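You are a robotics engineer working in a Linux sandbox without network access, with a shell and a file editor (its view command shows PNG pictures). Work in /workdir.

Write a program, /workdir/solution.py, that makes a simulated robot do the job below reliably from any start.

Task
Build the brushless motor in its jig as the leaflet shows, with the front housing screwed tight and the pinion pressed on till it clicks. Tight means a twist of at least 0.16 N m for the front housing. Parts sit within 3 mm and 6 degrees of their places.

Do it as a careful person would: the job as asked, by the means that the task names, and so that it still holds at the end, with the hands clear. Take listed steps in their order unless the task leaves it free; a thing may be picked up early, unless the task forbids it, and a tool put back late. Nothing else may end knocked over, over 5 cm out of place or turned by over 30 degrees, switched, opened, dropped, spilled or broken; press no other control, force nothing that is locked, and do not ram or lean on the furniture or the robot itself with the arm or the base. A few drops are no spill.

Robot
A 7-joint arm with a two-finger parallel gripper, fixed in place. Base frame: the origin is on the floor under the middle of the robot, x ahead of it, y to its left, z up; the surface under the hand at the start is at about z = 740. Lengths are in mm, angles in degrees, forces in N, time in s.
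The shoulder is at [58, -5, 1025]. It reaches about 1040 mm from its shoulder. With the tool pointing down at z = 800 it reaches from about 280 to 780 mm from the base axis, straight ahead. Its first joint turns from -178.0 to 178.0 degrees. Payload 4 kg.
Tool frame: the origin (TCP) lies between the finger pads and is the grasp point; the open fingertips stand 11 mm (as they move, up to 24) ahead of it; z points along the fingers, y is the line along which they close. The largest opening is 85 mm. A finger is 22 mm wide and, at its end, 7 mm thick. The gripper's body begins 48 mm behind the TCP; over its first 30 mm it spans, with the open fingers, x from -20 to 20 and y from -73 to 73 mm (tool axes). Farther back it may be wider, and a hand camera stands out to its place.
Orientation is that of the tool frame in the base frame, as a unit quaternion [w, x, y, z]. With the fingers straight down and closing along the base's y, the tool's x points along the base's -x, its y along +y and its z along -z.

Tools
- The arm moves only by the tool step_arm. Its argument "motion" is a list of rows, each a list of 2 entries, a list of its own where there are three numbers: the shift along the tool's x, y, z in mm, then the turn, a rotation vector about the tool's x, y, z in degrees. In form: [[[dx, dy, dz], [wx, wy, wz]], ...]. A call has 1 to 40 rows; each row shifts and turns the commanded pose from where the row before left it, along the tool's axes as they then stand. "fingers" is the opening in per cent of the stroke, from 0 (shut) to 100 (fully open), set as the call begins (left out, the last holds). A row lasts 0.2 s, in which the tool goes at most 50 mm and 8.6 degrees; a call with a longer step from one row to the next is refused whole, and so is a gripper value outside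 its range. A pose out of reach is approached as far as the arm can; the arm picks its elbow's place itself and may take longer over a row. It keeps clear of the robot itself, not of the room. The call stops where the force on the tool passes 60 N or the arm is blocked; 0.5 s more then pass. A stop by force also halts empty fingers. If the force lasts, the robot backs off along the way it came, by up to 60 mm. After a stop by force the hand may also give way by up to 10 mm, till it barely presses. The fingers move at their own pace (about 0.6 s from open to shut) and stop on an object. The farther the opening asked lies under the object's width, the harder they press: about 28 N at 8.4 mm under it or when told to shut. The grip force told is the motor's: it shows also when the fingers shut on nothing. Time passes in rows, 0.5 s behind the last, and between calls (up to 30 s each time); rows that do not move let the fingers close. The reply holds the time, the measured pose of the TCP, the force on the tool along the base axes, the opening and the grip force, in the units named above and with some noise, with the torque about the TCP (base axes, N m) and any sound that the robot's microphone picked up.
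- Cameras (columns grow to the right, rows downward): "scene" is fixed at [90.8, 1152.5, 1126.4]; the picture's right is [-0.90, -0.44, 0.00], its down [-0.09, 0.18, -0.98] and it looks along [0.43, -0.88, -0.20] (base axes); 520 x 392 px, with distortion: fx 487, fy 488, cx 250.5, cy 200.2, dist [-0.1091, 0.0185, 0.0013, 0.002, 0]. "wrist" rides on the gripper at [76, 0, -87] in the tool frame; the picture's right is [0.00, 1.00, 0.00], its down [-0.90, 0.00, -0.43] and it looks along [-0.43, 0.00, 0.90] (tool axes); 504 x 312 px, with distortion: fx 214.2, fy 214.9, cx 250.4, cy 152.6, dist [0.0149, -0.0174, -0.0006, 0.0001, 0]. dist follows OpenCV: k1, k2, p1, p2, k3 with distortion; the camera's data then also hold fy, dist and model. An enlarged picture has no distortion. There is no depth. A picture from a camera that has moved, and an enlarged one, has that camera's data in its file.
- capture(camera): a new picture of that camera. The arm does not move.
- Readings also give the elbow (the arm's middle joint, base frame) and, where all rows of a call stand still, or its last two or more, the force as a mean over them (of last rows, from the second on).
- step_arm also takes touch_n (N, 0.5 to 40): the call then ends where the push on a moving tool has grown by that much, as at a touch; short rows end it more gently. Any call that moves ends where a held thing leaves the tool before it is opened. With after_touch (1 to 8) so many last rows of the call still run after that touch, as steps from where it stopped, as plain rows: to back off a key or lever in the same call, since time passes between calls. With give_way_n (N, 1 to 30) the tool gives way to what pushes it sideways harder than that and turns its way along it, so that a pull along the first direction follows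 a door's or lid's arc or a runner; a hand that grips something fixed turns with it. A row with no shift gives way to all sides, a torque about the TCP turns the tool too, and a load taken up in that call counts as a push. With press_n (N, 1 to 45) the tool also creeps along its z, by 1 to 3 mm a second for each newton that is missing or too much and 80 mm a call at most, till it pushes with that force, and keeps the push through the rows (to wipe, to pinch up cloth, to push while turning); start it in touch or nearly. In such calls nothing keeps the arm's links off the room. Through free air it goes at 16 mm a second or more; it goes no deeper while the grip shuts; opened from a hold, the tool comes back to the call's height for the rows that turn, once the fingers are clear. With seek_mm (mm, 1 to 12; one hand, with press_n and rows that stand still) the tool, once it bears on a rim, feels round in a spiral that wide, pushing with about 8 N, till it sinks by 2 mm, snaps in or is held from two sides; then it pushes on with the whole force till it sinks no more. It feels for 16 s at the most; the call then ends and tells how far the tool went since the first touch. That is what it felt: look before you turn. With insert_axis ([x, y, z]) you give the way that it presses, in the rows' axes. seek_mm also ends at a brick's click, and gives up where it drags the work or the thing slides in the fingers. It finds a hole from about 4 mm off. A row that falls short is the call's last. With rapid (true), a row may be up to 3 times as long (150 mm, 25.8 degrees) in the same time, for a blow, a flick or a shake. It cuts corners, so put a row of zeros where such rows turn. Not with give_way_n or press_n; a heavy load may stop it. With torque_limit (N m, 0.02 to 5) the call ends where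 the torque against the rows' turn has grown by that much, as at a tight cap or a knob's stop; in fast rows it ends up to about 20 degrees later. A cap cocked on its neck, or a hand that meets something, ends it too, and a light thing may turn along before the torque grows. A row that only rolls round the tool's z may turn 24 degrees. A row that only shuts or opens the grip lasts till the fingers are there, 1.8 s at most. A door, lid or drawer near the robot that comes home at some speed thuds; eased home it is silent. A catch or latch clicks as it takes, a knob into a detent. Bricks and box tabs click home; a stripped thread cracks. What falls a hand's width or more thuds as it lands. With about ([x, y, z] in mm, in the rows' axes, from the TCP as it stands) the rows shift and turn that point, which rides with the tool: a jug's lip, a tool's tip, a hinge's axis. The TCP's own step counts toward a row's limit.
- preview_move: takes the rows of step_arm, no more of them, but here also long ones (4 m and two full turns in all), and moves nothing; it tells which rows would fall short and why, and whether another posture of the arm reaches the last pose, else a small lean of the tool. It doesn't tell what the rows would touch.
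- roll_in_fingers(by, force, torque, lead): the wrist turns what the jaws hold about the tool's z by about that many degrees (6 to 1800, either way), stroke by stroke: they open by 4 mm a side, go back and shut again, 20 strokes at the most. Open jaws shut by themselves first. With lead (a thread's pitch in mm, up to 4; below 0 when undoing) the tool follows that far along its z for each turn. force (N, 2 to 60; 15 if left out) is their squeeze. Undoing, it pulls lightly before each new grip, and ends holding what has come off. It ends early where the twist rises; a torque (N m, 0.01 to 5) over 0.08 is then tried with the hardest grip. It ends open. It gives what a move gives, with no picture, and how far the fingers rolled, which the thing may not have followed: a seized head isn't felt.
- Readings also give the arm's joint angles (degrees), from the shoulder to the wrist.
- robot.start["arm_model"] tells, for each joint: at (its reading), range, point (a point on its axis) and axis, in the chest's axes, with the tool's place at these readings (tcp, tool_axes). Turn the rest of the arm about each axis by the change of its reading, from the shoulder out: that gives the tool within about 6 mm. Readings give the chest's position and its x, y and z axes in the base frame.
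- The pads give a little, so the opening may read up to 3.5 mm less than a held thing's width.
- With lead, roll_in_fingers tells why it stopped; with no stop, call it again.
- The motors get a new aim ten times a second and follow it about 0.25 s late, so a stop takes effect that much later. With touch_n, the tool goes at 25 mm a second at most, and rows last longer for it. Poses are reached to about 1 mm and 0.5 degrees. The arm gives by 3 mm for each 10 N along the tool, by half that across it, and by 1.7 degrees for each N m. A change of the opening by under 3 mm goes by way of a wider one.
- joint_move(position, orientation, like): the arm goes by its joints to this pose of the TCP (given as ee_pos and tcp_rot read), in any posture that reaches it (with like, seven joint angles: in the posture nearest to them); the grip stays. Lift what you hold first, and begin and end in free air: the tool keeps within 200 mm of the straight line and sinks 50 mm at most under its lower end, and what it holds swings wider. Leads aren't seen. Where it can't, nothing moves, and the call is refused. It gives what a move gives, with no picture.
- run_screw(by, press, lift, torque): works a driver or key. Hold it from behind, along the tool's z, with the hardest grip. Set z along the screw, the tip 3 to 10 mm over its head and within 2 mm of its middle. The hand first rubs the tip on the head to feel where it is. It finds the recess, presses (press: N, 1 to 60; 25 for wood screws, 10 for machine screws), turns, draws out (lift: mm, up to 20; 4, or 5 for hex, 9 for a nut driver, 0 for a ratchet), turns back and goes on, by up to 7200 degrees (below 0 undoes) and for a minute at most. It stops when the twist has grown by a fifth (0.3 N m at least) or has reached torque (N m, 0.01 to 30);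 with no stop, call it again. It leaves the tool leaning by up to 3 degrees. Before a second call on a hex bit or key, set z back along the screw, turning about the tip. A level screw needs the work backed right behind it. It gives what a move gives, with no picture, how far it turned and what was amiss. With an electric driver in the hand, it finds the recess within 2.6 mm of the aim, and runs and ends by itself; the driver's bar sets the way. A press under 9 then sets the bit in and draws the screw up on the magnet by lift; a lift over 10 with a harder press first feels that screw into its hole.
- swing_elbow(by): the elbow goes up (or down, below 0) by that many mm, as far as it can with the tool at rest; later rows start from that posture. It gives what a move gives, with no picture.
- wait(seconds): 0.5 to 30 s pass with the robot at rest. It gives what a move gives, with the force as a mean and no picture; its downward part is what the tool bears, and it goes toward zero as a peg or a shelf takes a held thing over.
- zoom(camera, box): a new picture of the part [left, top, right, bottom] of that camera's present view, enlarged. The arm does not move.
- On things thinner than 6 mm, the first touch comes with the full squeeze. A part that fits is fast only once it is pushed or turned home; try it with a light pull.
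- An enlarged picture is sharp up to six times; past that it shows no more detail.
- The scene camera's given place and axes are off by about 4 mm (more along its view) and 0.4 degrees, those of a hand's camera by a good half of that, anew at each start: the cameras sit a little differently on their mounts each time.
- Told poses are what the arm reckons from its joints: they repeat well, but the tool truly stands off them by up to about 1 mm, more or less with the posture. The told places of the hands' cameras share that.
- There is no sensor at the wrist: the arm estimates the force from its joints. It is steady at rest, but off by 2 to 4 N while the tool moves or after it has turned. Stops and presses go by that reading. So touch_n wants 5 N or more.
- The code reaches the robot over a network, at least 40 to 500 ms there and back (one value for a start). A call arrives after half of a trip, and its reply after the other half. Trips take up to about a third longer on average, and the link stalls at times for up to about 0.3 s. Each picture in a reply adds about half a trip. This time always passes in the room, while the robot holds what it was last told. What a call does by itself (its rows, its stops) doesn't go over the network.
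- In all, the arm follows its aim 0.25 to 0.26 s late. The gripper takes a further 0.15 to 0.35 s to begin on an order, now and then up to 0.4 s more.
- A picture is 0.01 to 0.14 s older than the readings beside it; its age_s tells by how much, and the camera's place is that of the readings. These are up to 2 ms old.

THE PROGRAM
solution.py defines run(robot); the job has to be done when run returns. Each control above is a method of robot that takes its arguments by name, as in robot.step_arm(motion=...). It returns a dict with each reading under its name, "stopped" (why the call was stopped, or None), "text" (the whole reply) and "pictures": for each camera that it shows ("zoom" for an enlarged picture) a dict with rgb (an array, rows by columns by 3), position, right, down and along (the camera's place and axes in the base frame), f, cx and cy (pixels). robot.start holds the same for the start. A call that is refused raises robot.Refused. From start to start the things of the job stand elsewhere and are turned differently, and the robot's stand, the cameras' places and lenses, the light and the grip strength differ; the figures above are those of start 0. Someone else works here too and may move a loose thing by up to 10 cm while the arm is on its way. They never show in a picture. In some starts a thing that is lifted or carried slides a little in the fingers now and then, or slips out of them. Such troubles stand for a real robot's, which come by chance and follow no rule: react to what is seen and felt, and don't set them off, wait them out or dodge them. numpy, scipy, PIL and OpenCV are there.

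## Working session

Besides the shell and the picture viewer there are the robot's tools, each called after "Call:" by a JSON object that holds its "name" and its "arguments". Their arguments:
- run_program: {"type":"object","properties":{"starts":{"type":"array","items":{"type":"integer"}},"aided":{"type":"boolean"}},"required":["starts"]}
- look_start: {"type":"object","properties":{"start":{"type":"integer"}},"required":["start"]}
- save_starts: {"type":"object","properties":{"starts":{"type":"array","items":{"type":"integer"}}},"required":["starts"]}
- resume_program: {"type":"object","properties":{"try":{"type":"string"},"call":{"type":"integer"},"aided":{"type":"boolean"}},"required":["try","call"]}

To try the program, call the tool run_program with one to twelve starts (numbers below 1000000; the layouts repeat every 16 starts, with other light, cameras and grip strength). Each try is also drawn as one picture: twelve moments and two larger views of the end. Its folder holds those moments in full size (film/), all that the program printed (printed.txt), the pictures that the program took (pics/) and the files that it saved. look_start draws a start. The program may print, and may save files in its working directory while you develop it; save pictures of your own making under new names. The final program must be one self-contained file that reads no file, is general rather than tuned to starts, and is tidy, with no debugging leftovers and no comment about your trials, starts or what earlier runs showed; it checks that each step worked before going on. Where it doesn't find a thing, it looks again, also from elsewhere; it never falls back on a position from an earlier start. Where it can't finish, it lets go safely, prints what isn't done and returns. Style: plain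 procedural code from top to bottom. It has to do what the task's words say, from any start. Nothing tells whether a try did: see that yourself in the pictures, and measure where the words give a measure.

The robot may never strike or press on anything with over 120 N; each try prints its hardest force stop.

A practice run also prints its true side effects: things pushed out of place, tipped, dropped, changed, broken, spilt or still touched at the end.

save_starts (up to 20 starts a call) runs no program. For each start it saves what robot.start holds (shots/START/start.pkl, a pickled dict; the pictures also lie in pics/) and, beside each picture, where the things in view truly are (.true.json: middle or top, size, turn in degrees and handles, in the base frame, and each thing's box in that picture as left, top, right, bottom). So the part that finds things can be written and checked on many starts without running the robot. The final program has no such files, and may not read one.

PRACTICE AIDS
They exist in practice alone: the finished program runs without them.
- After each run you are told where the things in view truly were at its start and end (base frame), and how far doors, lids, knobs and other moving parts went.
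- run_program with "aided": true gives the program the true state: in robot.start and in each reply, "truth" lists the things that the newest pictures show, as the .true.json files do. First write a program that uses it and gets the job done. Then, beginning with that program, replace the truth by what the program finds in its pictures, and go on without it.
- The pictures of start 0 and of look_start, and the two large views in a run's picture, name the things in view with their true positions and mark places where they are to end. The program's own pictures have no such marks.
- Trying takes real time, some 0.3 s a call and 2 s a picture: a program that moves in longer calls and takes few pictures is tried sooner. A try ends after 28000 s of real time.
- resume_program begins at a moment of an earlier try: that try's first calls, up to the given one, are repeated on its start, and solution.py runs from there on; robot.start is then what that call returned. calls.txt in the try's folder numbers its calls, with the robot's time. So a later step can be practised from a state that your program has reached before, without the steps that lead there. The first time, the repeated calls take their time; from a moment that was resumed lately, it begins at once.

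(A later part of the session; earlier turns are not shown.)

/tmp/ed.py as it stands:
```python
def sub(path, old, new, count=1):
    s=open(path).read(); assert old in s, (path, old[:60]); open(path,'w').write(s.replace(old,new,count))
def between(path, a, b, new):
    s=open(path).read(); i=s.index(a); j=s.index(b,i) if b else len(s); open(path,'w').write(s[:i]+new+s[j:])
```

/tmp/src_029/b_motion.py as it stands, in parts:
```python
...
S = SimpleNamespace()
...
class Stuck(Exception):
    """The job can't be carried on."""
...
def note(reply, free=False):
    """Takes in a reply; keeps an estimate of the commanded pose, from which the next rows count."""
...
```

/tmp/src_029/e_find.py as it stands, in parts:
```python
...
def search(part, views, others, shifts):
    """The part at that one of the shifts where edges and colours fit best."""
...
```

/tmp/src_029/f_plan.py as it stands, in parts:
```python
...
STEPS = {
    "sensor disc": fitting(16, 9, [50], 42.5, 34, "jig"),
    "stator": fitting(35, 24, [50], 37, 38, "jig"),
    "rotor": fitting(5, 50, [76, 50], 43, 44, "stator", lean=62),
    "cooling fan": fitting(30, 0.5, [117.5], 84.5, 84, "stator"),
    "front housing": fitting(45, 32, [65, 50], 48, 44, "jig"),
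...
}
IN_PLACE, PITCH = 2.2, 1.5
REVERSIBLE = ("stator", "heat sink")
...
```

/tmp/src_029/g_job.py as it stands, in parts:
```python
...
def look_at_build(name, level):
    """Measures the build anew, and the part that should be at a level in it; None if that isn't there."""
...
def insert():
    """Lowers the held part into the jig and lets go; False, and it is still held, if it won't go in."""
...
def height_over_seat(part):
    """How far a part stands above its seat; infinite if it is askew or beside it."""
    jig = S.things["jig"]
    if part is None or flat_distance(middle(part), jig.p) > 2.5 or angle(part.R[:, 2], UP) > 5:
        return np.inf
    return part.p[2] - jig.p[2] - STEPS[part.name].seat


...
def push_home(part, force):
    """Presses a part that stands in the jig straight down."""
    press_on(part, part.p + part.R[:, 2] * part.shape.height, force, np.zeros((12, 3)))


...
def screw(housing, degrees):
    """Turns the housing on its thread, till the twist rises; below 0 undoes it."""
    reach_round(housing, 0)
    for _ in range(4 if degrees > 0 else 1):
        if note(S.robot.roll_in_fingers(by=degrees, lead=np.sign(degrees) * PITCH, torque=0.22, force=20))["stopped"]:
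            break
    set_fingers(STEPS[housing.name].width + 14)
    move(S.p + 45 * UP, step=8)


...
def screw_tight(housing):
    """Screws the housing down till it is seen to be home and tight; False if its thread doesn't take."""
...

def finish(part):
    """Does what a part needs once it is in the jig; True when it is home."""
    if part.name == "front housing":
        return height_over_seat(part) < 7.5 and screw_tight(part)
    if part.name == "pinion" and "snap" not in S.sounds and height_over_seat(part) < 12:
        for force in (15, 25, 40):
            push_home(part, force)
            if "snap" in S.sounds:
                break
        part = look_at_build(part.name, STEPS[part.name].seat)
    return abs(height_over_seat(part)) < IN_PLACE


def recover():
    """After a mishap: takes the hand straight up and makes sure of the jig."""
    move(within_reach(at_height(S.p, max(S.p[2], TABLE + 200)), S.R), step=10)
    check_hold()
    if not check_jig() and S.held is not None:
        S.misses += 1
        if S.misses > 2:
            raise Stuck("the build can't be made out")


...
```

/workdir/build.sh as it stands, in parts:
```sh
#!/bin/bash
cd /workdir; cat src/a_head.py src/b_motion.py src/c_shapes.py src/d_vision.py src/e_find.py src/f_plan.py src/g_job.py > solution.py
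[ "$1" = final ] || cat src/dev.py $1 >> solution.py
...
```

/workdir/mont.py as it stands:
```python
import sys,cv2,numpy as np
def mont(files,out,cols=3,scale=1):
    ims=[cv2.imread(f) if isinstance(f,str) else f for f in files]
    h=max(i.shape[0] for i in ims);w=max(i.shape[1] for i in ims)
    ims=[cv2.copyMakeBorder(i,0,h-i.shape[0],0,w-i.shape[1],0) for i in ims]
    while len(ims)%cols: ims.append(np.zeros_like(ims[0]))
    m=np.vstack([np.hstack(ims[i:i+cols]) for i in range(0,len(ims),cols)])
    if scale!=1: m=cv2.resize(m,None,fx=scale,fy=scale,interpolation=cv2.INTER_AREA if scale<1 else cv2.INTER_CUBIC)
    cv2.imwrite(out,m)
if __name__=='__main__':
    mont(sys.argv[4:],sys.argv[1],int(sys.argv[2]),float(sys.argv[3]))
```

```bash
cd /workdir && python - <<'EOF'
import glob,re
for d in sorted(glob.glob('runs/01[6-9]*')+glob.glob('runs/02[0-8]*')):
    L=open(d+'/dev.txt').read().split('\n')
    out=[]
    for i,l in enumerate(L):
        if 'torque_limit' in l:
            g=lambda s:float(re.search(r'Mz ([-0-9.]+)',s).group(1))
            ff=re.search(r' w [0-9.]+ ([0-9.]+)',L[i-1]).group(1)
            out.append('%s ff%s pre %.2f end %.2f open %.2f => %.2f'%('STOP' if 'grew' in l else 'slid',ff,g(L[i-1]),g(l),g(L[i+1]),g(l)-g(L[i+1])))
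    if out and any('slid' in o for o in out): print(d[5:],' | '.join(out))
EOF
```

```text
016_start11 slid ff23.6 pre 0.06 end 0.50 open 0.20 => 0.30 | slid ff23.2 pre 0.14 end 0.14 open -0.02 => 0.16
016_start13 slid ff21.5 pre 0.08 end 0.35 open 0.02 => 0.33
016_start15 STOP ff32.8 pre -0.05 end 0.05 open 0.21 => -0.16 | slid ff33.1 pre 0.17 end 0.19 open -0.14 => 0.33
016_start29 slid ff21.2 pre 0.15 end 0.27 open -0.04 => 0.31 | STOP ff21.8 pre -0.04 end -0.21 open -0.06 => -0.15
018_start200 slid ff23.8 pre 0.13 end 0.18 open -0.07 => 0.25 | slid ff23.6 pre -0.15 end 0.35 open -0.02 => 0.37
018_start203 slid ff22.5 pre 0.01 end 0.13 open -0.03 => 0.16 | slid ff22.7 pre 0.06 end 0.04 open -0.14 => 0.18
018_start205 slid ff26.5 pre 0.01 end 0.38 open 0.09 => 0.29
018_start208 slid ff20.8 pre -0.14 end 0.38 open 0.17 => 0.21 | slid ff21.5 pre 0.18 end 0.11 open -0.12 => 0.23
019_start212 slid ff28.4 pre 0.28 end 0.15 open -0.28 => 0.43 | STOP ff28.7 pre -0.23 end -0.10 open 0.01 => -0.11
019_start217 slid ff27.4 pre -0.13 end 0.53 open 0.06 => 0.47
019_start218 slid ff31.3 pre -0.04 end 0.44 open 0.09 => 0.35
019_start221 slid ff20.9 pre -0.08 end 0.17 open 0.03 => 0.14 | slid ff20.7 pre 0.06 end 0.20 open -0.14 => 0.34
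023_start223 slid ff22.4 pre -0.07 end 0.22 open 0.00 => 0.22
023_start225 slid ff21.1 pre 0.18 end -0.02 open -0.15 => 0.13
023_start231 slid ff21.0 pre 0.04 end 0.11 open -0.09 => 0.20 | slid ff20.4 pre -0.05 end 0.30 open 0.10 => 0.20
023_start232 slid ff22.5 pre -0.02 end 0.28 open 0.08 => 0.20 | slid ff22.4 pre 0.04 end 0.31 open -0.02 => 0.33
023_start233 STOP ff28.5 pre -0.06 end -0.17 open -0.05 => -0.12 | slid ff29.1 pre -0.03 end 0.15 open 0.02 => 0.13Traceback (most recent call last):
  File "<stdin>", line 3, in <module>
FileNotFoundError: [Errno 2] No such file or directory: 'runs/024_start229/dev.txt'
```

```bash
cd /workdir && cat > /tmp/e3.py <<'EOF'
import sys,re; sys.path.insert(0,'/tmp')
from ed import *
F,G='src/f_plan.py','src/g_job.py'
sub(F,'IN_PLACE, PITCH = 2.2, 1.5','IN_PLACE, PITCH, TIGHT = 2.2, 1.5, 0.22')
sub(G,'''        if note(S.robot.roll_in_fingers(by=degrees, lead=np.sign(degrees) * PITCH, torque=0.22, force=20))["stopped"]:
            break
''','''        note(S.robot.roll_in_fingers(by=degrees, lead=np.sign(degrees) * PITCH, torque=TIGHT, force=20))
        if S.reply["stopped"]:
            print(f"turning the front housing with up to {TIGHT} N m: {S.reply['stopped']}")
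            break
''')
between(G,'def finish(part):','def recover():','''def press_till_click(pinion):
    """Presses the pinion on, harder each time, till it has clicked; False if it doesn't go down."""
    if "snap" not in S.sounds:
        for force in (15, 25, 40):
            push_home(pinion, force)
            if "snap" in S.sounds:
                break
        pinion = look_at_build(pinion.name, STEPS[pinion.name].seat)
    if abs(height_over_seat(pinion)) >= IN_PLACE:
        return False
    if "snap" not in S.sounds:
        raise Stuck("the pinion is down but hasn't clicked")
    print("the pinion has clicked")
    return True


def finish(part):
    """Does what a part needs once it is in the jig; True when it is home."""
    if part.name == "front housing":
        return height_over_seat(part) < 7.5 and screw_tight(part)
    if part.name == "pinion":
        return height_over_seat(part) < 12 and press_till_click(part)
    return abs(height_over_seat(part)) < IN_PLACE


''')
EOF
python /tmp/e3.py && ./build.sh; cat /tmp/k1.py
```

```text
1807 solution.py
import re,glob,sys,numpy as np
for d in sorted(sum([glob.glob(a) for a in sys.argv[1:]],[])):
    out=[];last=None;plan=''
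    for l in open(d+'/dev.txt'):
        m=re.search(r'plan_grasp <([a-z ]+) .*tilt ([\d.]+).* s 0.[1-9].*<grip w (\d+) slant (\d+)',l)
        if m: plan='%s(t%.0f w%s s%s)'%(m[1].split()[-1][:3],float(m[2]),m[3],m[4]) if float(m[2])>1 else m[1].split()[-1][:3]
        m=re.search(r' (pick|see_hold) .*held <([a-z ]+) (\[.*?\]) tilt ([\d.]+).*world.*err(\[.*?\])',l)
        if m:
            p=np.array(eval(m[3]))
            if m[1]=='pick': last=p; out.append(plan)
            else: 
                dd=np.linalg.norm(p-last); last=p
                if dd>1.8: out.append('~%.0f'%dd)
        if 'pick RAISED' in l and 'slipped' in l: out.append(plan+' SLIP@pick')
        if re.search('(aim_over_jig|set_down) RAISED.*slipped',l): out.append('SLIP')
        if 'DROP' in l: out.append('v')
    print(d[5:],' '.join(out))
```

Call:
{"name": "run_program", "arguments": {"starts": [300,301,302,303,304,305,306,307,308,309,310,311], "aided": true}}

```text
start 300: the program ran to its end; ended at 666 s after 351 calls; force stops 0; side effects: none; picture: runs/030_start300/film.png
truly, at the start (base frame, mm): sensor disc middle [549.0, 367.0, 756.0], turned 97.0 degrees; stator middle [697.0, 143.0, 762.0], turned 179.0 degrees; rotor middle [589.0, -178.0, 777.0], turned -131.0 degrees; cooling fan middle [516.0, -56.0, 761.0], turned -99.0 degrees; heat sink middle [706.0, 476.0, 759.0], turned 43.0 degrees; front housing middle [614.0, -26.0, 776.0], turned -24.0 degrees; brass pinion middle [599.0, -77.0, 756.0], turned -99.0 degrees; motor jig middle [595.0, 170.0, 765.0], turned -90.0 degrees; stator board middle [621.0, 396.0, 744.0], turned -82.0 degrees
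truly, at the end (base frame, mm): rotor middle [595.0, 171.0, 821.0], turned -94.0 degrees; heat sink middle [706.0, 476.0, 759.0], turned 43.0 degrees; front housing middle [595.0, 170.0, 812.0], turned -3.0 degrees; brass pinion middle [599.0, -77.0, 756.0], turned -99.0 degrees; motor jig middle [595.0, 170.0, 765.0], turned -90.0 degrees; rotor board middle [572.0, -24.0, 751.0], turned -99.0 degrees; stator board middle [621.0, 396.0, 744.0], turned -82.0 degrees; motor leaflet middle [856.0, 171.0, 873.0], turned -91.0 degrees
the sensor disc is in place
the stator is in place
the rotor is in place
the cooling fan is in place
turning the front housing with up to 0.22 N m: the twist at the wrist rose to the torque asked for
the front housing is in place
the heat sink is nowhere to be seen. Not done: heat sink, pinion

start 301: the program ran to its end; ended at 630 s after 341 calls; force stops 0; side effects: none; picture: runs/030_start301/film.png
truly, at the start (base frame, mm): sensor disc middle [505.0, -562.0, 748.0], turned -70.0 degrees; stator middle [408.0, -256.0, 762.0], turned 117.0 degrees; rotor middle [152.0, -527.0, 777.0], turned -100.0 degrees; cooling fan middle [203.0, -650.0, 761.0], turned -131.0 degrees; heat sink middle [638.0, -403.0, 761.0], turned -175.0 degrees; front housing middle [332.0, -618.0, 776.0], turned -6.0 degrees; brass pinion middle [234.0, -716.0, 756.0], turned -90.0 degrees
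truly, at the end (base frame, mm): heat sink middle [435.0, -478.0, 790.0], turned 167.0 degrees; front housing middle [435.0, -477.0, 812.0], turned 5.0 degrees; brass pinion middle [435.0, -478.0, 852.0], turned -65.0 degrees; motor jig middle [435.0, -477.0, 765.0], turned -135.0 degrees; stator board middle [585.0, -330.0, 744.0], turned -134.0 degrees; rotor board middle [267.0, -653.0, 751.0], turned -131.0 degrees; motor leaflet middle [611.0, -675.0, 873.0], turned -135.0 degrees
the sensor disc is in place
the stator is in place
the rotor is in place
the cooling fan is in place
turning the front housing with up to 0.22 N m: the twist at the wrist rose to the torque asked for
the front housing is in place
the heat sink is in place
the pinion has clicked
the pinion is in place

start 302: the program ran to its end; ended at 581 s after 325 calls; force stops 0; side effects: none; picture: runs/030_start302/film.png
truly, at the start (base frame, mm): sensor disc middle [608.0, 423.0, 748.0], turned -152.0 degrees; stator middle [559.0, 77.0, 762.0], turned 144.0 degrees; rotor middle [595.0, -59.0, 785.0], turned 146.0 degrees; cooling fan middle [634.0, -133.0, 761.0], turned -88.0 degrees; heat sink middle [547.0, 296.0, 753.0], turned -94.0 degrees; front housing middle [703.0, -25.0, 776.0], turned -44.0 degrees; brass pinion middle [703.0, -157.0, 756.0], turned -20.0 degrees; motor jig middle [695.0, 120.0, 765.0], turned -90.0 degrees; stator board middle [729.0, 316.0, 744.0], turned -83.0 degrees
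truly, at the end (base frame, mm): heat sink middle [695.0, 120.0, 790.0], turned -113.0 degrees; front housing middle [695.0, 120.0, 812.0], turned -28.0 degrees; brass pinion middle [695.0, 120.0, 852.0], turned 6.0 degrees; motor jig middle [695.0, 120.0, 765.0], turned -90.0 degrees; rotor board middle [683.0, -92.0, 751.0], turned -88.0 degrees; stator board middle [729.0, 316.0, 744.0], turned -83.0 degrees; motor leaflet middle [961.0, 185.0, 873.0], turned -93.0 degrees
the sensor disc is in place
the stator is in place
the rotor is in place
the cooling fan is in place
turning the front housing with up to 0.22 N m: the twist at the wrist rose to the torque asked for
the front housing is in place
the heat sink is in place
the pinion has clicked
the pinion is in place

start 303: the program ran to its end; ended at 690 s after 343 calls; force stops 0; side effects: none; picture: runs/030_start303/film.png
truly, at the start (base frame, mm): sensor disc middle [708.0, 233.0, 756.0], turned 91.0 degrees; stator middle [545.0, 69.0, 762.0], turned -173.0 degrees; rotor middle [608.0, -154.0, 785.0], turned 39.0 degrees; cooling fan middle [589.0, -279.0, 761.0], turned -90.0 degrees; heat sink middle [491.0, 214.0, 753.0], turned -139.0 degrees; front housing middle [672.0, -155.0, 776.0], turned -179.0 degrees; brass pinion middle [670.0, -306.0, 756.0], turned -23.0 degrees; stator board middle [661.0, 197.0, 744.0], turned -95.0 degrees; motor jig middle [645.0, -30.0, 765.0], turned -90.0 degrees
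truly, at the end (base frame, mm): heat sink middle [645.0, -30.0, 790.0], turned -169.0 degrees; front housing middle [645.0, -30.0, 812.0], turned -168.0 degrees; brass pinion middle [646.0, -30.0, 852.0], turned 1.0 degrees; motor jig middle [645.0, -30.0, 765.0], turned -90.0 degrees; rotor board middle [639.0, -239.0, 751.0], turned -90.0 degrees; stator board middle [661.0, 197.0, 744.0], turned -95.0 degrees; motor leaflet middle [902.0, -30.0, 873.0], turned -91.0 degrees
the sensor disc is in place
the stator is in place
the rotor is in place
the cooling fan is in place
turning the front housing with up to 0.22 N m: the twist at the wrist rose to the torque asked for
the front housing is in place
the heat sink is in place
the pinion has clicked
the pinion is in place

start 304: the program ran to its end; ended at 753 s after 362 calls; force stops 0; side effects: none; picture: runs/030_start304/film.png
truly, at the start (base frame, mm): sensor disc middle [802.0, 23.0, 748.0], turned 167.0 degrees; stator middle [608.0, 102.0, 762.0], turned 4.0 degrees; rotor middle [545.0, 179.0, 777.0], turned 105.0 degrees; cooling fan middle [626.0, -149.0, 761.0], turned -100.0 degrees; heat sink middle [610.0, 384.0, 761.0], turned 49.0 degrees; front housing middle [712.0, -103.0, 776.0], turned -96.0 degrees; brass pinion middle [699.0, -171.0, 756.0], turned -74.0 degrees; rotor board middle [682.0, -118.0, 751.0], turned -100.0 degrees; motor jig middle [695.0, 120.0, 765.0], turned -90.0 degrees
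truly, at the end (base frame, mm): heat sink middle [695.0, 121.0, 790.0], turned 24.0 degrees; front housing middle [695.0, 120.0, 812.0], turned -69.0 degrees; brass pinion middle [695.0, 120.0, 852.0], turned -48.0 degrees; motor jig middle [695.0, 120.0, 765.0], turned -90.0 degrees; rotor board middle [682.0, -118.0, 751.0], turned -100.0 degrees; stator board middle [695.0, 330.0, 744.0], turned -90.0 degrees; motor leaflet middle [953.0, 146.0, 873.0], turned -85.0 degrees
the sensor disc is in place
the stator is in place
the rotor is in place
the cooling fan is in place
the front housing is no longer where it was; looking again
turning the front housing with up to 0.22 N m: the twist at the wrist rose to the torque asked for
the front housing is in place
the heat sink is in place
the pinion has clicked
the pinion is in place

start 305: the program ran to its end; ended at 574 s after 328 calls; force stops 0; side effects: none; picture: runs/030_start305/film.png
truly, at the start (base frame, mm): sensor disc middle [580.0, 360.0, 756.0], turned 16.0 degrees; stator middle [453.0, 334.0, 762.0], turned -130.0 degrees; rotor middle [499.0, 197.0, 777.0], turned -117.0 degrees; cooling fan middle [523.0, -55.0, 761.0], turned -90.0 degrees; heat sink middle [665.0, 396.0, 761.0], turned 78.0 degrees; front housing middle [606.0, 6.0, 776.0], turned -4.0 degrees; brass pinion middle [608.0, -63.0, 756.0], turned -90.0 degrees; motor jig middle [595.0, 170.0, 765.0], turned -90.0 degrees; rotor board middle [573.0, -15.0, 751.0], turned -90.0 degrees; stator board middle [595.0, 380.0, 744.0], turned -90.0 degrees; motor leaflet middle [847.0, 153.0, 873.0], turned -95.0 degrees
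truly, at the end (base frame, mm): heat sink middle [595.0, 170.0, 790.0], turned 61.0 degrees; front housing middle [595.0, 170.0, 812.0], turned 13.0 degrees; brass pinion middle [595.0, 171.0, 852.0], turned -67.0 degrees; motor jig middle [595.0, 170.0, 765.0], turned -90.0 degrees; rotor board middle [573.0, -15.0, 751.0], turned -90.0 degrees; stator board middle [595.0, 380.0, 744.0], turned -90.0 degrees; motor leaflet middle [847.0, 153.0, 873.0], turned -95.0 degrees
the sensor disc is in place
the stator is in place
the rotor is in place
the cooling fan is in place
turning the front housing with up to 0.22 N m: the twist at the wrist rose to the torque asked for
the front housing is in place
the heat sink is in place
the pinion has clicked
the pinion is in place

start 306: the program ran to its end; ended at 831 s after 466 calls; force stops 0; side effects: none; picture: runs/030_start306/film.png
truly, at the start (base frame, mm): sensor disc middle [748.0, 183.0, 748.0], turned -156.0 degrees; stator middle [708.0, 536.0, 762.0], turned 18.0 degrees; rotor middle [504.0, -23.0, 777.0], turned -143.0 degrees; cooling fan middle [595.0, -80.0, 761.0], turned -90.0 degrees; heat sink middle [634.0, 421.0, 761.0], turned -131.0 degrees; front housing middle [682.0, 40.0, 776.0], turned 165.0 degrees; brass pinion middle [677.0, -58.0, 756.0], turned 41.0 degrees; rotor board middle [645.0, -40.0, 751.0], turned -90.0 degrees
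truly, at the end (base frame, mm): heat sink middle [645.0, 170.0, 790.0], turned -151.0 degrees; front housing middle [645.0, 170.0, 812.0], turned 178.0 degrees; brass pinion middle [645.0, 170.0, 852.0], turned 63.0 degrees; motor jig middle [645.0, 170.0, 765.0], turned -90.0 degrees; rotor board middle [645.0, -40.0, 751.0], turned -90.0 degrees; stator board middle [645.0, 380.0, 744.0], turned -90.0 degrees; motor leaflet middle [915.0, 142.0, 873.0], turned -88.0 degrees
the sensor disc is in place
the stator is in place
the rotor is in place
the cooling fan is in place
turning the front housing with up to 0.22 N m: the twist at the wrist rose to the torque asked for
the front housing is in place
the heat sink is in place
the pinion has clicked
the pinion is in place

start 307: the program ran to its end; ended at 1155 s after 665 calls; force stops 0; side effects: none; picture: runs/030_start307/film.png
truly, at the start (base frame, mm): sensor disc middle [633.0, 367.0, 756.0], turned -112.0 degrees; stator middle [431.0, 241.0, 762.0], turned 73.0 degrees; rotor middle [444.0, -139.0, 750.0], turned 99.0 degrees; cooling fan middle [552.0, -217.0, 761.0], turned -79.0 degrees; heat sink middle [554.0, 237.0, 761.0], turned -73.0 degrees; front housing middle [628.0, -126.0, 776.0], turned -79.0 degrees; brass pinion middle [619.0, -187.0, 756.0], turned 161.0 degrees; rotor board middle [593.0, -168.0, 751.0], turned -79.0 degrees; motor jig middle [595.0, 70.0, 765.0], turned -90.0 degrees; motor leaflet middle [850.0, 72.0, 873.0], turned -88.0 degrees
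truly, at the end (base frame, mm): heat sink middle [595.0, 70.0, 790.0], turned -93.0 degrees; front housing middle [595.0, 70.0, 812.0], turned -50.0 degrees; brass pinion middle [595.0, 70.0, 852.0], turned -173.0 degrees; motor jig middle [595.0, 70.0, 765.0], turned -90.0 degrees; rotor board middle [593.0, -168.0, 751.0], turned -79.0 degrees; stator board middle [595.0, 280.0, 744.0], turned -90.0 degrees; motor leaflet middle [850.0, 72.0, 873.0], turned -88.0 degrees
the sensor disc slipped out of the fingers; looking again
the sensor disc is in place
the stator is in place
the rotor slipped out of the fingers; looking again
the rotor slipped out of the fingers; looking again
the rotor is no longer where it was; looking again
the rotor slipped out of the fingers; looking again
the rotor is in place
the cooling fan is in place
turning the front housing with up to 0.22 N m: the twist at the wrist rose to the torque asked for
the front housing is in place
the heat sink is in place
the pinion has clicked
the pinion is in place

start 308: the program ran to its end; ended at 574 s after 340 calls; force stops 0; side effects: none; picture: runs/030_start308/film.png
truly, at the start (base frame, mm): sensor disc middle [699.0, 244.0, 748.0], turned 40.0 degrees; stator middle [686.0, 464.0, 770.0], turned -103.0 degrees; rotor middle [452.0, 360.0, 777.0], turned 95.0 degrees; cooling fan middle [547.0, -53.0, 761.0], turned -87.0 degrees; heat sink middle [347.0, 376.0, 753.0], turned 59.0 degrees; front housing middle [637.0, 43.0, 776.0], turned -105.0 degrees; brass pinion middle [632.0, -56.0, 756.0], turned -87.0 degrees; motor jig middle [595.0, 220.0, 765.0], turned -90.0 degrees; stator board middle [612.0, 437.0, 744.0], turned -88.0 degrees
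truly, at the end (base frame, mm): heat sink middle [595.0, 221.0, 790.0], turned 29.0 degrees; front housing middle [595.0, 220.0, 812.0], turned -87.0 degrees; brass pinion middle [595.0, 220.0, 852.0], turned -58.0 degrees; motor jig middle [595.0, 220.0, 765.0], turned -90.0 degrees; rotor board middle [594.0, -10.0, 751.0], turned -87.0 degrees; stator board middle [612.0, 437.0, 744.0], turned -88.0 degrees; motor leaflet middle [858.0, 237.0, 873.0], turned -89.0 degrees
the sensor disc is in place
the stator is in place
the rotor is in place
the cooling fan is in place
turning the front housing with up to 0.22 N m: the twist at the wrist rose to the torque asked for
the front housing is in place
the heat sink is in place
the pinion has clicked
the pinion is in place

start 309: the program ran to its end; ended at 821 s after 468 calls; force stops 0; side effects: none; picture: runs/030_start309/film.png
truly, at the start (base frame, mm): sensor disc middle [704.0, 176.0, 756.0], turned 4.0 degrees; stator middle [622.0, 169.0, 770.0], turned 49.0 degrees; rotor middle [666.0, -398.0, 777.0], turned 32.0 degrees; cooling fan middle [545.0, -330.0, 761.0], turned -90.0 degrees; heat sink middle [716.0, -13.0, 753.0], turned 174.0 degrees; front housing middle [637.0, -255.0, 776.0], turned -90.0 degrees; brass pinion middle [639.0, -319.0, 756.0], turned -151.0 degrees
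truly, at the end (base frame, mm): heat sink middle [596.0, -80.0, 790.0], turned 167.0 degrees; front housing middle [595.0, -80.0, 812.0], turned -72.0 degrees; brass pinion middle [595.0, -80.0, 852.0], turned -150.0 degrees; motor jig middle [595.0, -80.0, 765.0], turned -90.0 degrees; rotor board middle [595.0, -290.0, 751.0], turned -90.0 degrees; stator board middle [627.0, 129.0, 744.0], turned -87.0 degrees; motor leaflet middle [863.0, -84.0, 873.0], turned -90.0 degrees
the sensor disc is in place
the stator slipped out of the fingers; looking again
the stator is in place
the rotor is in place
the cooling fan is in place
turning the front housing with up to 0.22 N m: the twist at the wrist rose to the torque asked for
the front housing is in place
the heat sink is in place
the pinion slipped out of the fingers; looking again
the pinion has clicked
the pinion is in place

start 310: the program ran to its end; ended at 659 s after 327 calls; force stops 0; side effects: none; picture: runs/030_start310/film.png
truly, at the start (base frame, mm): sensor disc middle [695.0, 254.0, 753.0], turned 177.0 degrees; stator middle [512.0, 303.0, 770.0], turned 57.0 degrees; rotor middle [703.0, -20.0, 777.0], turned 101.0 degrees; cooling fan middle [533.0, -123.0, 761.0], turned -82.0 degrees; heat sink middle [444.0, 447.0, 753.0], turned 51.0 degrees; front housing middle [613.0, -35.0, 776.0], turned -82.0 degrees; brass pinion middle [615.0, -86.0, 756.0], turned 81.0 degrees; motor jig middle [595.0, 120.0, 765.0], turned -90.0 degrees; rotor board middle [577.0, -76.0, 751.0], turned -82.0 degrees
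truly, at the end (base frame, mm): heat sink middle [595.0, 120.0, 790.0], turned 15.0 degrees; front housing middle [595.0, 120.0, 812.0], turned -65.0 degrees; brass pinion middle [595.0, 121.0, 852.0], turned 103.0 degrees; motor jig middle [595.0, 120.0, 765.0], turned -90.0 degrees; rotor board middle [577.0, -77.0, 751.0], turned -81.0 degrees; stator board middle [595.0, 330.0, 744.0], turned -90.0 degrees; motor leaflet middle [848.0, 205.0, 873.0], turned -88.0 degrees
the sensor disc is in place
the stator is in place
the rotor is in place
the cooling fan is in place
turning the front housing with up to 0.22 N m: the twist at the wrist rose to the torque asked for
the front housing is in place
the heat sink is in place
the pinion has clicked
the pinion is in place

start 311: the program ran to its end; ended at 593 s after 358 calls; force stops 0; side effects: none; picture: runs/030_start311/film.png
truly, at the start (base frame, mm): sensor disc middle [440.0, 309.0, 748.0], turned 70.0 degrees; stator middle [426.0, 217.0, 762.0], turned -1.0 degrees; rotor middle [493.0, -239.0, 785.0], turned 44.0 degrees; cooling fan middle [524.0, -189.0, 761.0], turned -89.0 degrees; heat sink middle [698.0, 8.0, 753.0], turned 86.0 degrees; front housing middle [635.0, -86.0, 776.0], turned -177.0 degrees; brass pinion middle [609.0, -196.0, 756.0], turned -89.0 degrees; rotor board middle [574.0, -149.0, 751.0], turned -89.0 degrees; motor jig middle [595.0, 70.0, 765.0], turned -90.0 degrees; motor leaflet middle [859.0, 7.0, 873.0], turned -91.0 degrees
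truly, at the end (base frame, mm): heat sink middle [595.0, 70.0, 790.0], turned 93.0 degrees; front housing middle [595.0, 70.0, 812.0], turned -161.0 degrees; brass pinion middle [595.0, 70.0, 852.0], turned -77.0 degrees; motor jig middle [595.0, 70.0, 765.0], turned -90.0 degrees; rotor board middle [574.0, -149.0, 751.0], turned -89.0 degrees; stator board middle [627.0, 275.0, 744.0], turned -83.0 degrees; motor leaflet middle [859.0, 7.0, 873.0], turned -91.0 degrees
the sensor disc is in place
the stator is in place
the rotor is in place
the cooling fan is in place
turning the front housing with up to 0.22 N m: the twist at the wrist rose to the torque asked for
the front housing is in place
the heat sink is in place
the pinion is no longer where it was; looking again
the pinion has clicked
the pinion is in place
```

```bash
cd /workdir; grep -n "heat sink\|zoom" runs/030_start300/dev.txt | cut -c1-260 | sed -n '1,200p' | grep -n -i -A0 "heat" ; echo ----; tail -60 runs/030_start300/dev.txt | cut -c1-220; cat /tmp/v1.py; cat vlib.py
```

```text
11:18:  45.2 candidates heat sink -> [<heat sink [695.6, 461.9, 774.8] tilt 89.2 b30 s 0.31 err[-10.4, -14.1, 15.8] t14 y43>]  
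--
59:192: 526.3 inspect heat sink -> None (10.2s) 
--
61:194: 545.2 candidates heat sink -> []  
--
64:197: 551.4 candidates heat sink -> [<heat sink [701.3, 460.7, 775.6] tilt 89.7 b58 s 0.36 err[-4.7, -15.3, 16.6] t14 y43>]  
--
74:207: 591.7 candidates heat sink -> [] (1.5s) 
--
82:215: 616.6 candidates heat sink -> []  
--
85:218: 628.8 look_at_build heat sink -> None  
--
88:221: 633.1 inspect heat sink -> None (58.9s) 
89:222: 633.1 inspect_on_jig heat sink -> None (59.5s) 
90:223: 633.1 locate RAISED Stuck('the heat sink is nowhere to be seen')
----
 376.0    #235 zoom 48
 376.0 find_again <front housing [594.6, 170.6, 816.8] tilt 0.2 b-41 s 0.75 err[-0.4, 0.6, -0.2] t0 y-3> -> <front housing [594.7, 170.5, 816.9] tilt 0.1 b-35 s 0.83 err[-0.3, 0.5, -0.1] t0 y-3>  
 376.0    #236 step_arm {'touch_n': 7} [594.4, 170.8, 847.7] F [-0.1, -0.2, 0.5] Mz 0.18 w 59.2 0.0 q [18, 44, 0, 78, 0, 58, 0]
 384.1    #242 roll_in_fingers {'by': 1200, 'lead': np.float64(1.5), 'torque': 0.22, 'force': 20} [595.3, 170.5, 838.0] F [-0.7, 1.9, 1.2] Mz -0.11 w 67.2 0.0 q [41, 51, 44, 80, -37, 63, -164] fingers rolled: 910.0 strok
 449.3    #243 roll_in_fingers {'by': 1200, 'lead': np.float64(1.5), 'torque': 0.22, 'force': 20} [594.9, 170.7, 838.1] F [-0.1, 0.8, 1.1] Mz -0.1 w 66.5 0.0 q [32, 46, 26, 80, -22, 58, -100] fingers rolled: 143.0 stroke
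 476.5    #244 step_arm {'fingers': 69.41176470588235} [594.8, 170.8, 838.1] F [-0.2, 0.8, 0.7] Mz -0.12 w 59.5 0.0 q [32, 46, 26, 80, -22, 58, -100]
 480.0 screw <front housing [594.6, 170.6, 816.8] tilt 0.2 b-41 s 0.75 err[-0.4, 0.6, 4.8] t0 y2> -> None  
 482.1    #247 zoom 49
 484.6    #249 zoom 50
 484.6 look_at_build front housing -> <front housing [594.8, 170.5, 812.1] tilt 0.3 b67 s 0.74 err[-0.2, 0.5, 0.1] t0 y2>  
 484.6    #250 step_arm {'fingers': 69.41176470588235} [510.2, 153.9, 899.8] F [1.1, -0.9, -2.2] Mz -0.03 w 59.5 0.1 q [20, 31, 1, 94, -1, 56, -90]
 494.4    #252 zoom 51
 494.4 find_again <front housing [594.8, 170.5, 812.1] tilt 0.3 b67 s 0.74 err[-0.2, 0.5, 0.1] t0 y2> -> <front housing [594.5, 170.2, 812.1] tilt 0.2 b69 s 0.75 err[-0.5, 0.2, 0.1] t0 y2>  
 494.4    #253 step_arm {'touch_n': 7} [594.7, 170.5, 842.4] F [0.0, 0.4, 0.0] Mz 0.06 w 59.5 0.0 q [17, 45, -2, 78, 1, 57, 44]
 502.7    #259 zoom 52
 502.7    #260 step_arm {'fingers': 0.0} [595.0, 170.2, 837.9] F [-1.3, -0.1, -0.3] Mz -0.12 w 44.8 31.6 q [16, 46, -2, 78, 1, 57, 44]
 504.9    #261 step_arm {'torque_limit': 0.6} [595.3, 170.7, 837.9] F [0.9, 1.2, 0.9] Mz 0.04 w 44.5 30.7 q [18, 45, 1, 78, -1, 56, 35] stopped in row 7: the torque grew by the amount asked; the commanded pose is now the
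 507.8    #262 step_arm {'fingers': 69.41176470588235} [595.3, 170.7, 837.9] F [0.2, 1.2, 0.5] Mz 0.01 w 58.8 0.2 q [18, 45, 1, 78, -1, 56, 35]
 509.5    #263 zoom 53
 509.5    #264 step_arm {'fingers': 0.0} [595.3, 170.7, 837.9] F [0.5, 1.0, 0.0] Mz 0.05 w 44.5 31.7 q [18, 45, 1, 78, -1, 56, 35]
 512.2    #265 step_arm {'torque_limit': 0.6} [595.7, 171.3, 837.9] F [1.7, 0.0, -0.4] Mz -0.15 w 44.5 31.6 q [18, 45, 1, 78, -1, 56, 34] stopped in row 3: the torque grew by the amount asked; the commanded pose is now t
 513.4    #266 step_arm {'fingers': 69.41176470588235} [595.5, 171.0, 837.8] F [1.2, -1.2, -1.0] Mz 0.04 w 58.8 0.1 q [18, 45, 1, 78, -1, 56, 35]
 514.9    #267 zoom 54
 517.2 twist_check <front housing [594.8, 170.5, 812.1] tilt 0.3 b67 s 0.74 err[-0.2, 0.5, 0.1] t0 y-3> -> True  
 517.2 screw_tight <front housing [594.6, 170.6, 816.8] tilt 0.2 b-41 s 0.75 err[-0.4, 0.6, 4.8] t0 y-3> -> True  
 523.5    #273 zoom 55
 526.3    #275 zoom 56
 526.3 inspect heat sink -> None (10.2s) 
 545.2    #278 zoom 57
 545.2 candidates heat sink -> []  
 547.5    #280 zoom 58
 551.4    #283 zoom 59
 551.4 candidates heat sink -> [<heat sink [701.3, 460.7, 775.6] tilt 89.7 b58 s 0.36 err[-4.7, -15.3, 16.6] t14 y43>]  
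 565.6    #292 zoom 60
 569.3    #295 zoom 61
 573.1    #298 zoom 62
 576.0    #301 zoom 63
 579.0    #304 zoom 64
 582.7    #307 zoom 65
 585.8    #310 zoom 66
 588.8    #313 zoom 67
 591.7    #316 zoom 68
 591.7 candidates heat sink -> [] (1.5s) 
 597.0    #319 zoom 69
 600.2    #322 zoom 70
 603.5    #325 zoom 71
 606.7    #328 zoom 72
 610.1    #331 zoom 73
 613.4    #334 zoom 74
 616.6    #337 zoom 75
 616.6 candidates heat sink -> []  
 626.6    #344 zoom 76
 628.8    #346 zoom 77
 628.8 look_at_build heat sink -> None  
 630.8    #348 zoom 78
 633.1    #350 zoom 79
 633.1 inspect heat sink -> None (58.9s) 
 633.1 inspect_on_jig heat sink -> None (59.5s) 
 633.1 locate RAISED Stuck('the heat sink is nowhere to be seen')
 665.8 mount [-0.77 -1.06 -0.97  0.01 -0.01  0.  ]
exec(open('/workdir/vlib.py').read())
ims=[]
for a in sys.argv[1:]:
    d,idx=a.split(':'); L=load('runs/'+d)
    for i in idx.split(','):
        im=L[int(i)]['pic']['rgb'][:,:,::-1].copy(); im=cv2.resize(im,(504,312)); cv2.putText(im,d[4:]+' '+i,(5,15),0,0.5,(255,0,255),1); ims.append(im)
while len(ims)%3: ims.append(ims[0]*0)
cv2.imwrite('pics/a.png',np.vstack([np.hstack(ims[i:i+3]) for i in range(0,len(ims),3)]))
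import pickle,glob,sys,time
sys.path.insert(0,'/workdir')
from mont import mont
for f in ['a_head','b_motion','c_shapes','d_vision']+[x for x in ['e_find','f_plan','g_job'] if glob.glob('/workdir/src/'+x+'.py')]:
    exec(compile(open('/workdir/src/'+f+'.py').read(),f+'.py','exec'))
S.mount=np.zeros(6); S.shoulder=np.array([60.,0,1025]); S.table=740.
NM={'motor jig':'jig','brass pinion':'pinion'}
def nm(n): return NM.get(n,n)
def load(d):
    f=open(d+'/log.pkl','rb'); out=[]
    while True:
        try: x=pickle.load(f)
        except Exception: return out
        if isinstance(x,list): return x
        out.append(x)
def vw(e): return make_view(e['pic'],e['p'],e['R'],e['width'])
def tr(e,n):
    for t in e['truth'] or []:
        if nm(t['name'])==n: return t
def from_truth(t):
    n=nm(t['name']); c=np.array(t['centre'],float)
    if n=='jig': return body(n,[c[0],c[1],740])
    return body(n,c-UP*SHAPES[n].height/2)
def draw(view,parts,others=(),k=2,details=True):
    im=cv2.resize(np.ascontiguousarray(view.rgb[:,:,::-1]),None,fx=k,fy=k,interpolation=cv2.INTER_CUBIC)
    for p in parts:
        P,N,_=contour(p,view,[o for o in list(others)+list(parts) if o is not p],details)
        if not len(P): continue
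        px,cl=nearest_edges(view,P,N,max(1.6,0.6/pixel_size(view,middle(p))))
        for u,n,c in zip(project(view,P),N,cl):
            t=np.array([n[1],-n[0]])*1.5
            a,b=((u+0.5)*k-0.5-t*k)*16,((u+0.5)*k-0.5+t*k)*16
            cv2.line(im,tuple(a.astype(int).tolist()),tuple(b.astype(int).tolist()),(0,255,0) if c>0.4 else (255,0,255),1,cv2.LINE_AA,4)
    return im
RUNS=sorted(glob.glob('/workdir/runs/01[23]_start1??'))
def truths(d): return {nm(k):v for k,v in pickle.load(open(d+'/truth.pkl','rb')).items()}
def behind(T,p):
    j=T['jig']; return (np.array(p)-j['centre'])@heading(j['yaw']+90)
def restore(e):
    S.mount=e['mount']; S.things={k:body(k,*v) for k,v in e['things'].items()}; S.done=list(e['done']); S.p,S.R,S.width=e['p'],e['R'],e['width']
    S.held=e['held'] and body(*e['held'])
```

View /workdir/runs/030_start300/film.png

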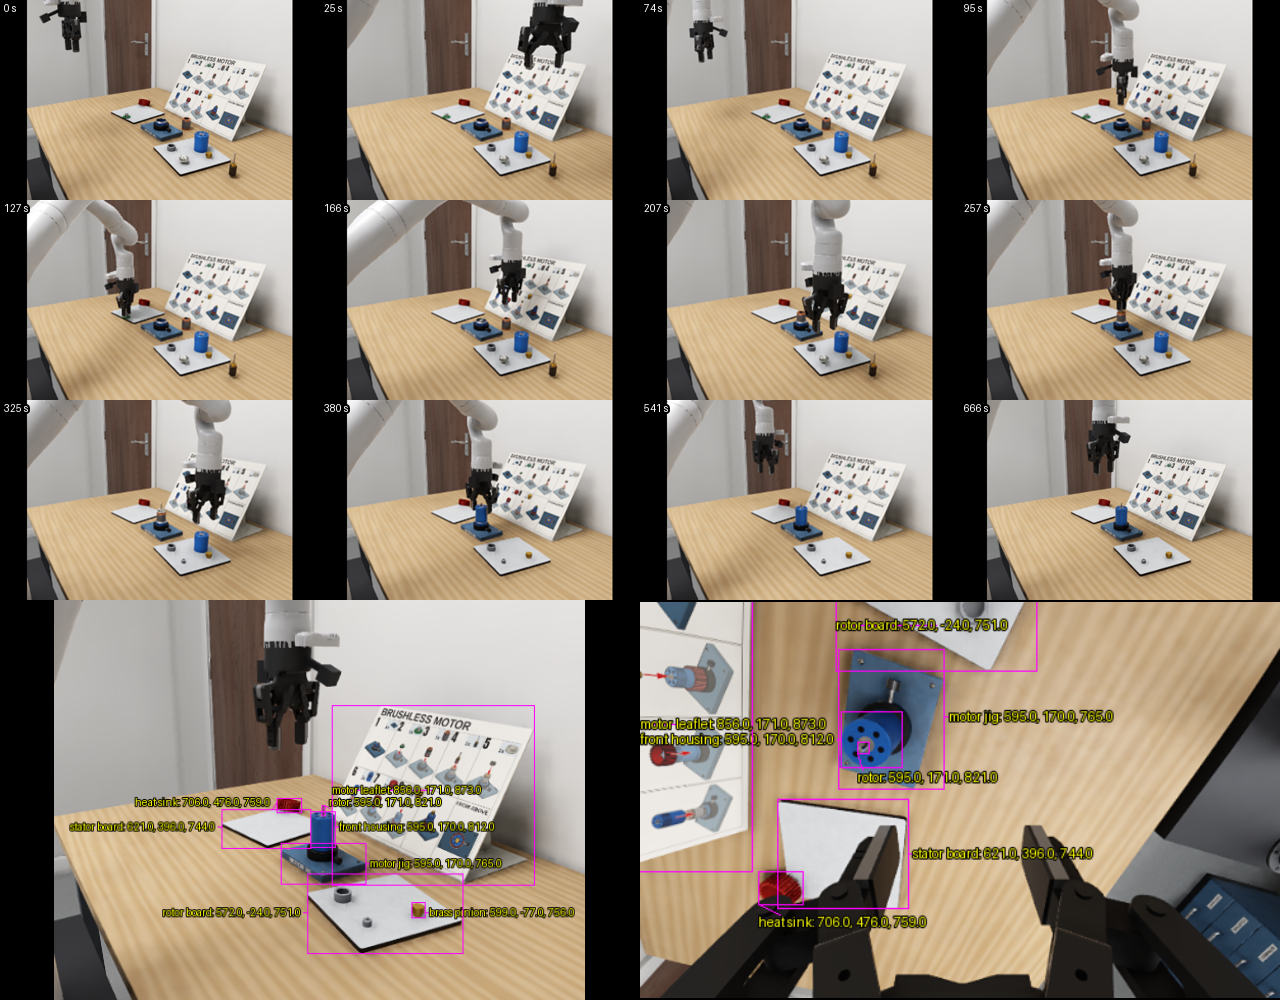

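```bash
cd /workdir && rm -f pics/a.png && OMP_NUM_THREADS=1 python /tmp/v1.py 030_start300:55,56,57,58,59,66; cat /tmp/i2.py; cat /tmp/f1.py
```

```text
exec(open('/tmp/f1.py').read().split("if __name__")[0])
CASES=[('023_start227','heat sink',213,[591,65],True),('023_start227','heat sink',244,[594.5,69.1],True),('023_start228','sensor disc',32,[655.6,217.1],False),('023_start229','heat sink',234,[664.8,-72.7],False),('023_start229','heat sink',245,[594.2,-79.6],True)]
last=None
for run,name,k,place,onjig in CASES:
    if run!=last: L=setup('runs/'+run); last=run
    restore(L[k]); views=[vw(L[k]),vw(L[k+1])]; T=tr(L[k],name); print(run,name,T and (T['centre'],T['tilt']))
    look_twice=lambda *a: views
    t=time.time(); place=np.array([*place,0.])
    f=inspect(name,place,np.arange(15, top_of_build() - TABLE, 18), 27) if onjig else inspect(name,place,(0,18))
    print('   ',f and ('%.2f'%f.score,middle(f).round(0),'tilt %.0f b%.0f'%(angle(f.R[:,2],UP),bearing(f.R[:,2]))),'%.0fs'%(time.time()-t))
    if f: 
        S.things[name]=f; g=plan_grasp(f); print('    grip',g and (g.width,g.opening,g.cost,angle(g.R[:,2],-UP),lean_of(gripped(f,g.p,g.R))))
exec(open('/workdir/vlib.py').read())
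def setup(d):
    L=load(d); k=next(i for i,e in enumerate(L) if 'jig' in e['things'])
    restore(L[k+4]); S.survey=[vw(e) for e in L[k-8:k]]; jig=S.things['jig']
    S.jig_axes=plate_axes(jig,S.survey); S.leaflet=leaflet_foot(jig,S.jig_axes,S.survey); S.boards=[find_board(jig.p + side * 230 * S.jig_axes[:, 1], S.jig_axes, S.survey) for side in (-1, 1)]; S.holders=find_holders(S.boards,S.survey)
    S.reply={'joint angles':[0]*7}; S.failed=[]
    return L
if __name__=='__main__':
  for d in sys.argv[1:]:
    L=setup(d); name='heat sink'
    points, room = obstacles(name), SHAPES[name].radius + 22
    patch = grid(([1, 0, 0], np.arange(-room, room, 2)), ([0, 1, 0], np.arange(-room, room, 2)))
    spots = grid(([1, 0, 0], np.arange(-200, 41, 30)), ([0, 1, 0], np.arange(-330, 331, 30))) @ S.jig_axes.T+S.things['jig'].p
    out=[];n1=n2=0
    for spot in spots:
        views = [view for view in S.survey if in_sight(view, spot + patch[::37]).all()]
        ok=420 < flat_distance(spot, S.shoulder) < 640 and np.hypot(*(points - spot)[:, :2].T).min() > room + 15
        n1+=ok
        if views and ok:
            e=look_up(views[-1], np.arange(8)[:, None], project(views[-1], spot + patch)).max(0)
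            out.append(((e>0.4).mean().round(4),(e>0.6).mean().round(4),np.median(e).round(2)))
    print(d,n1,len(out),[tuple(map(float,o)) for o in out[:8]])
```

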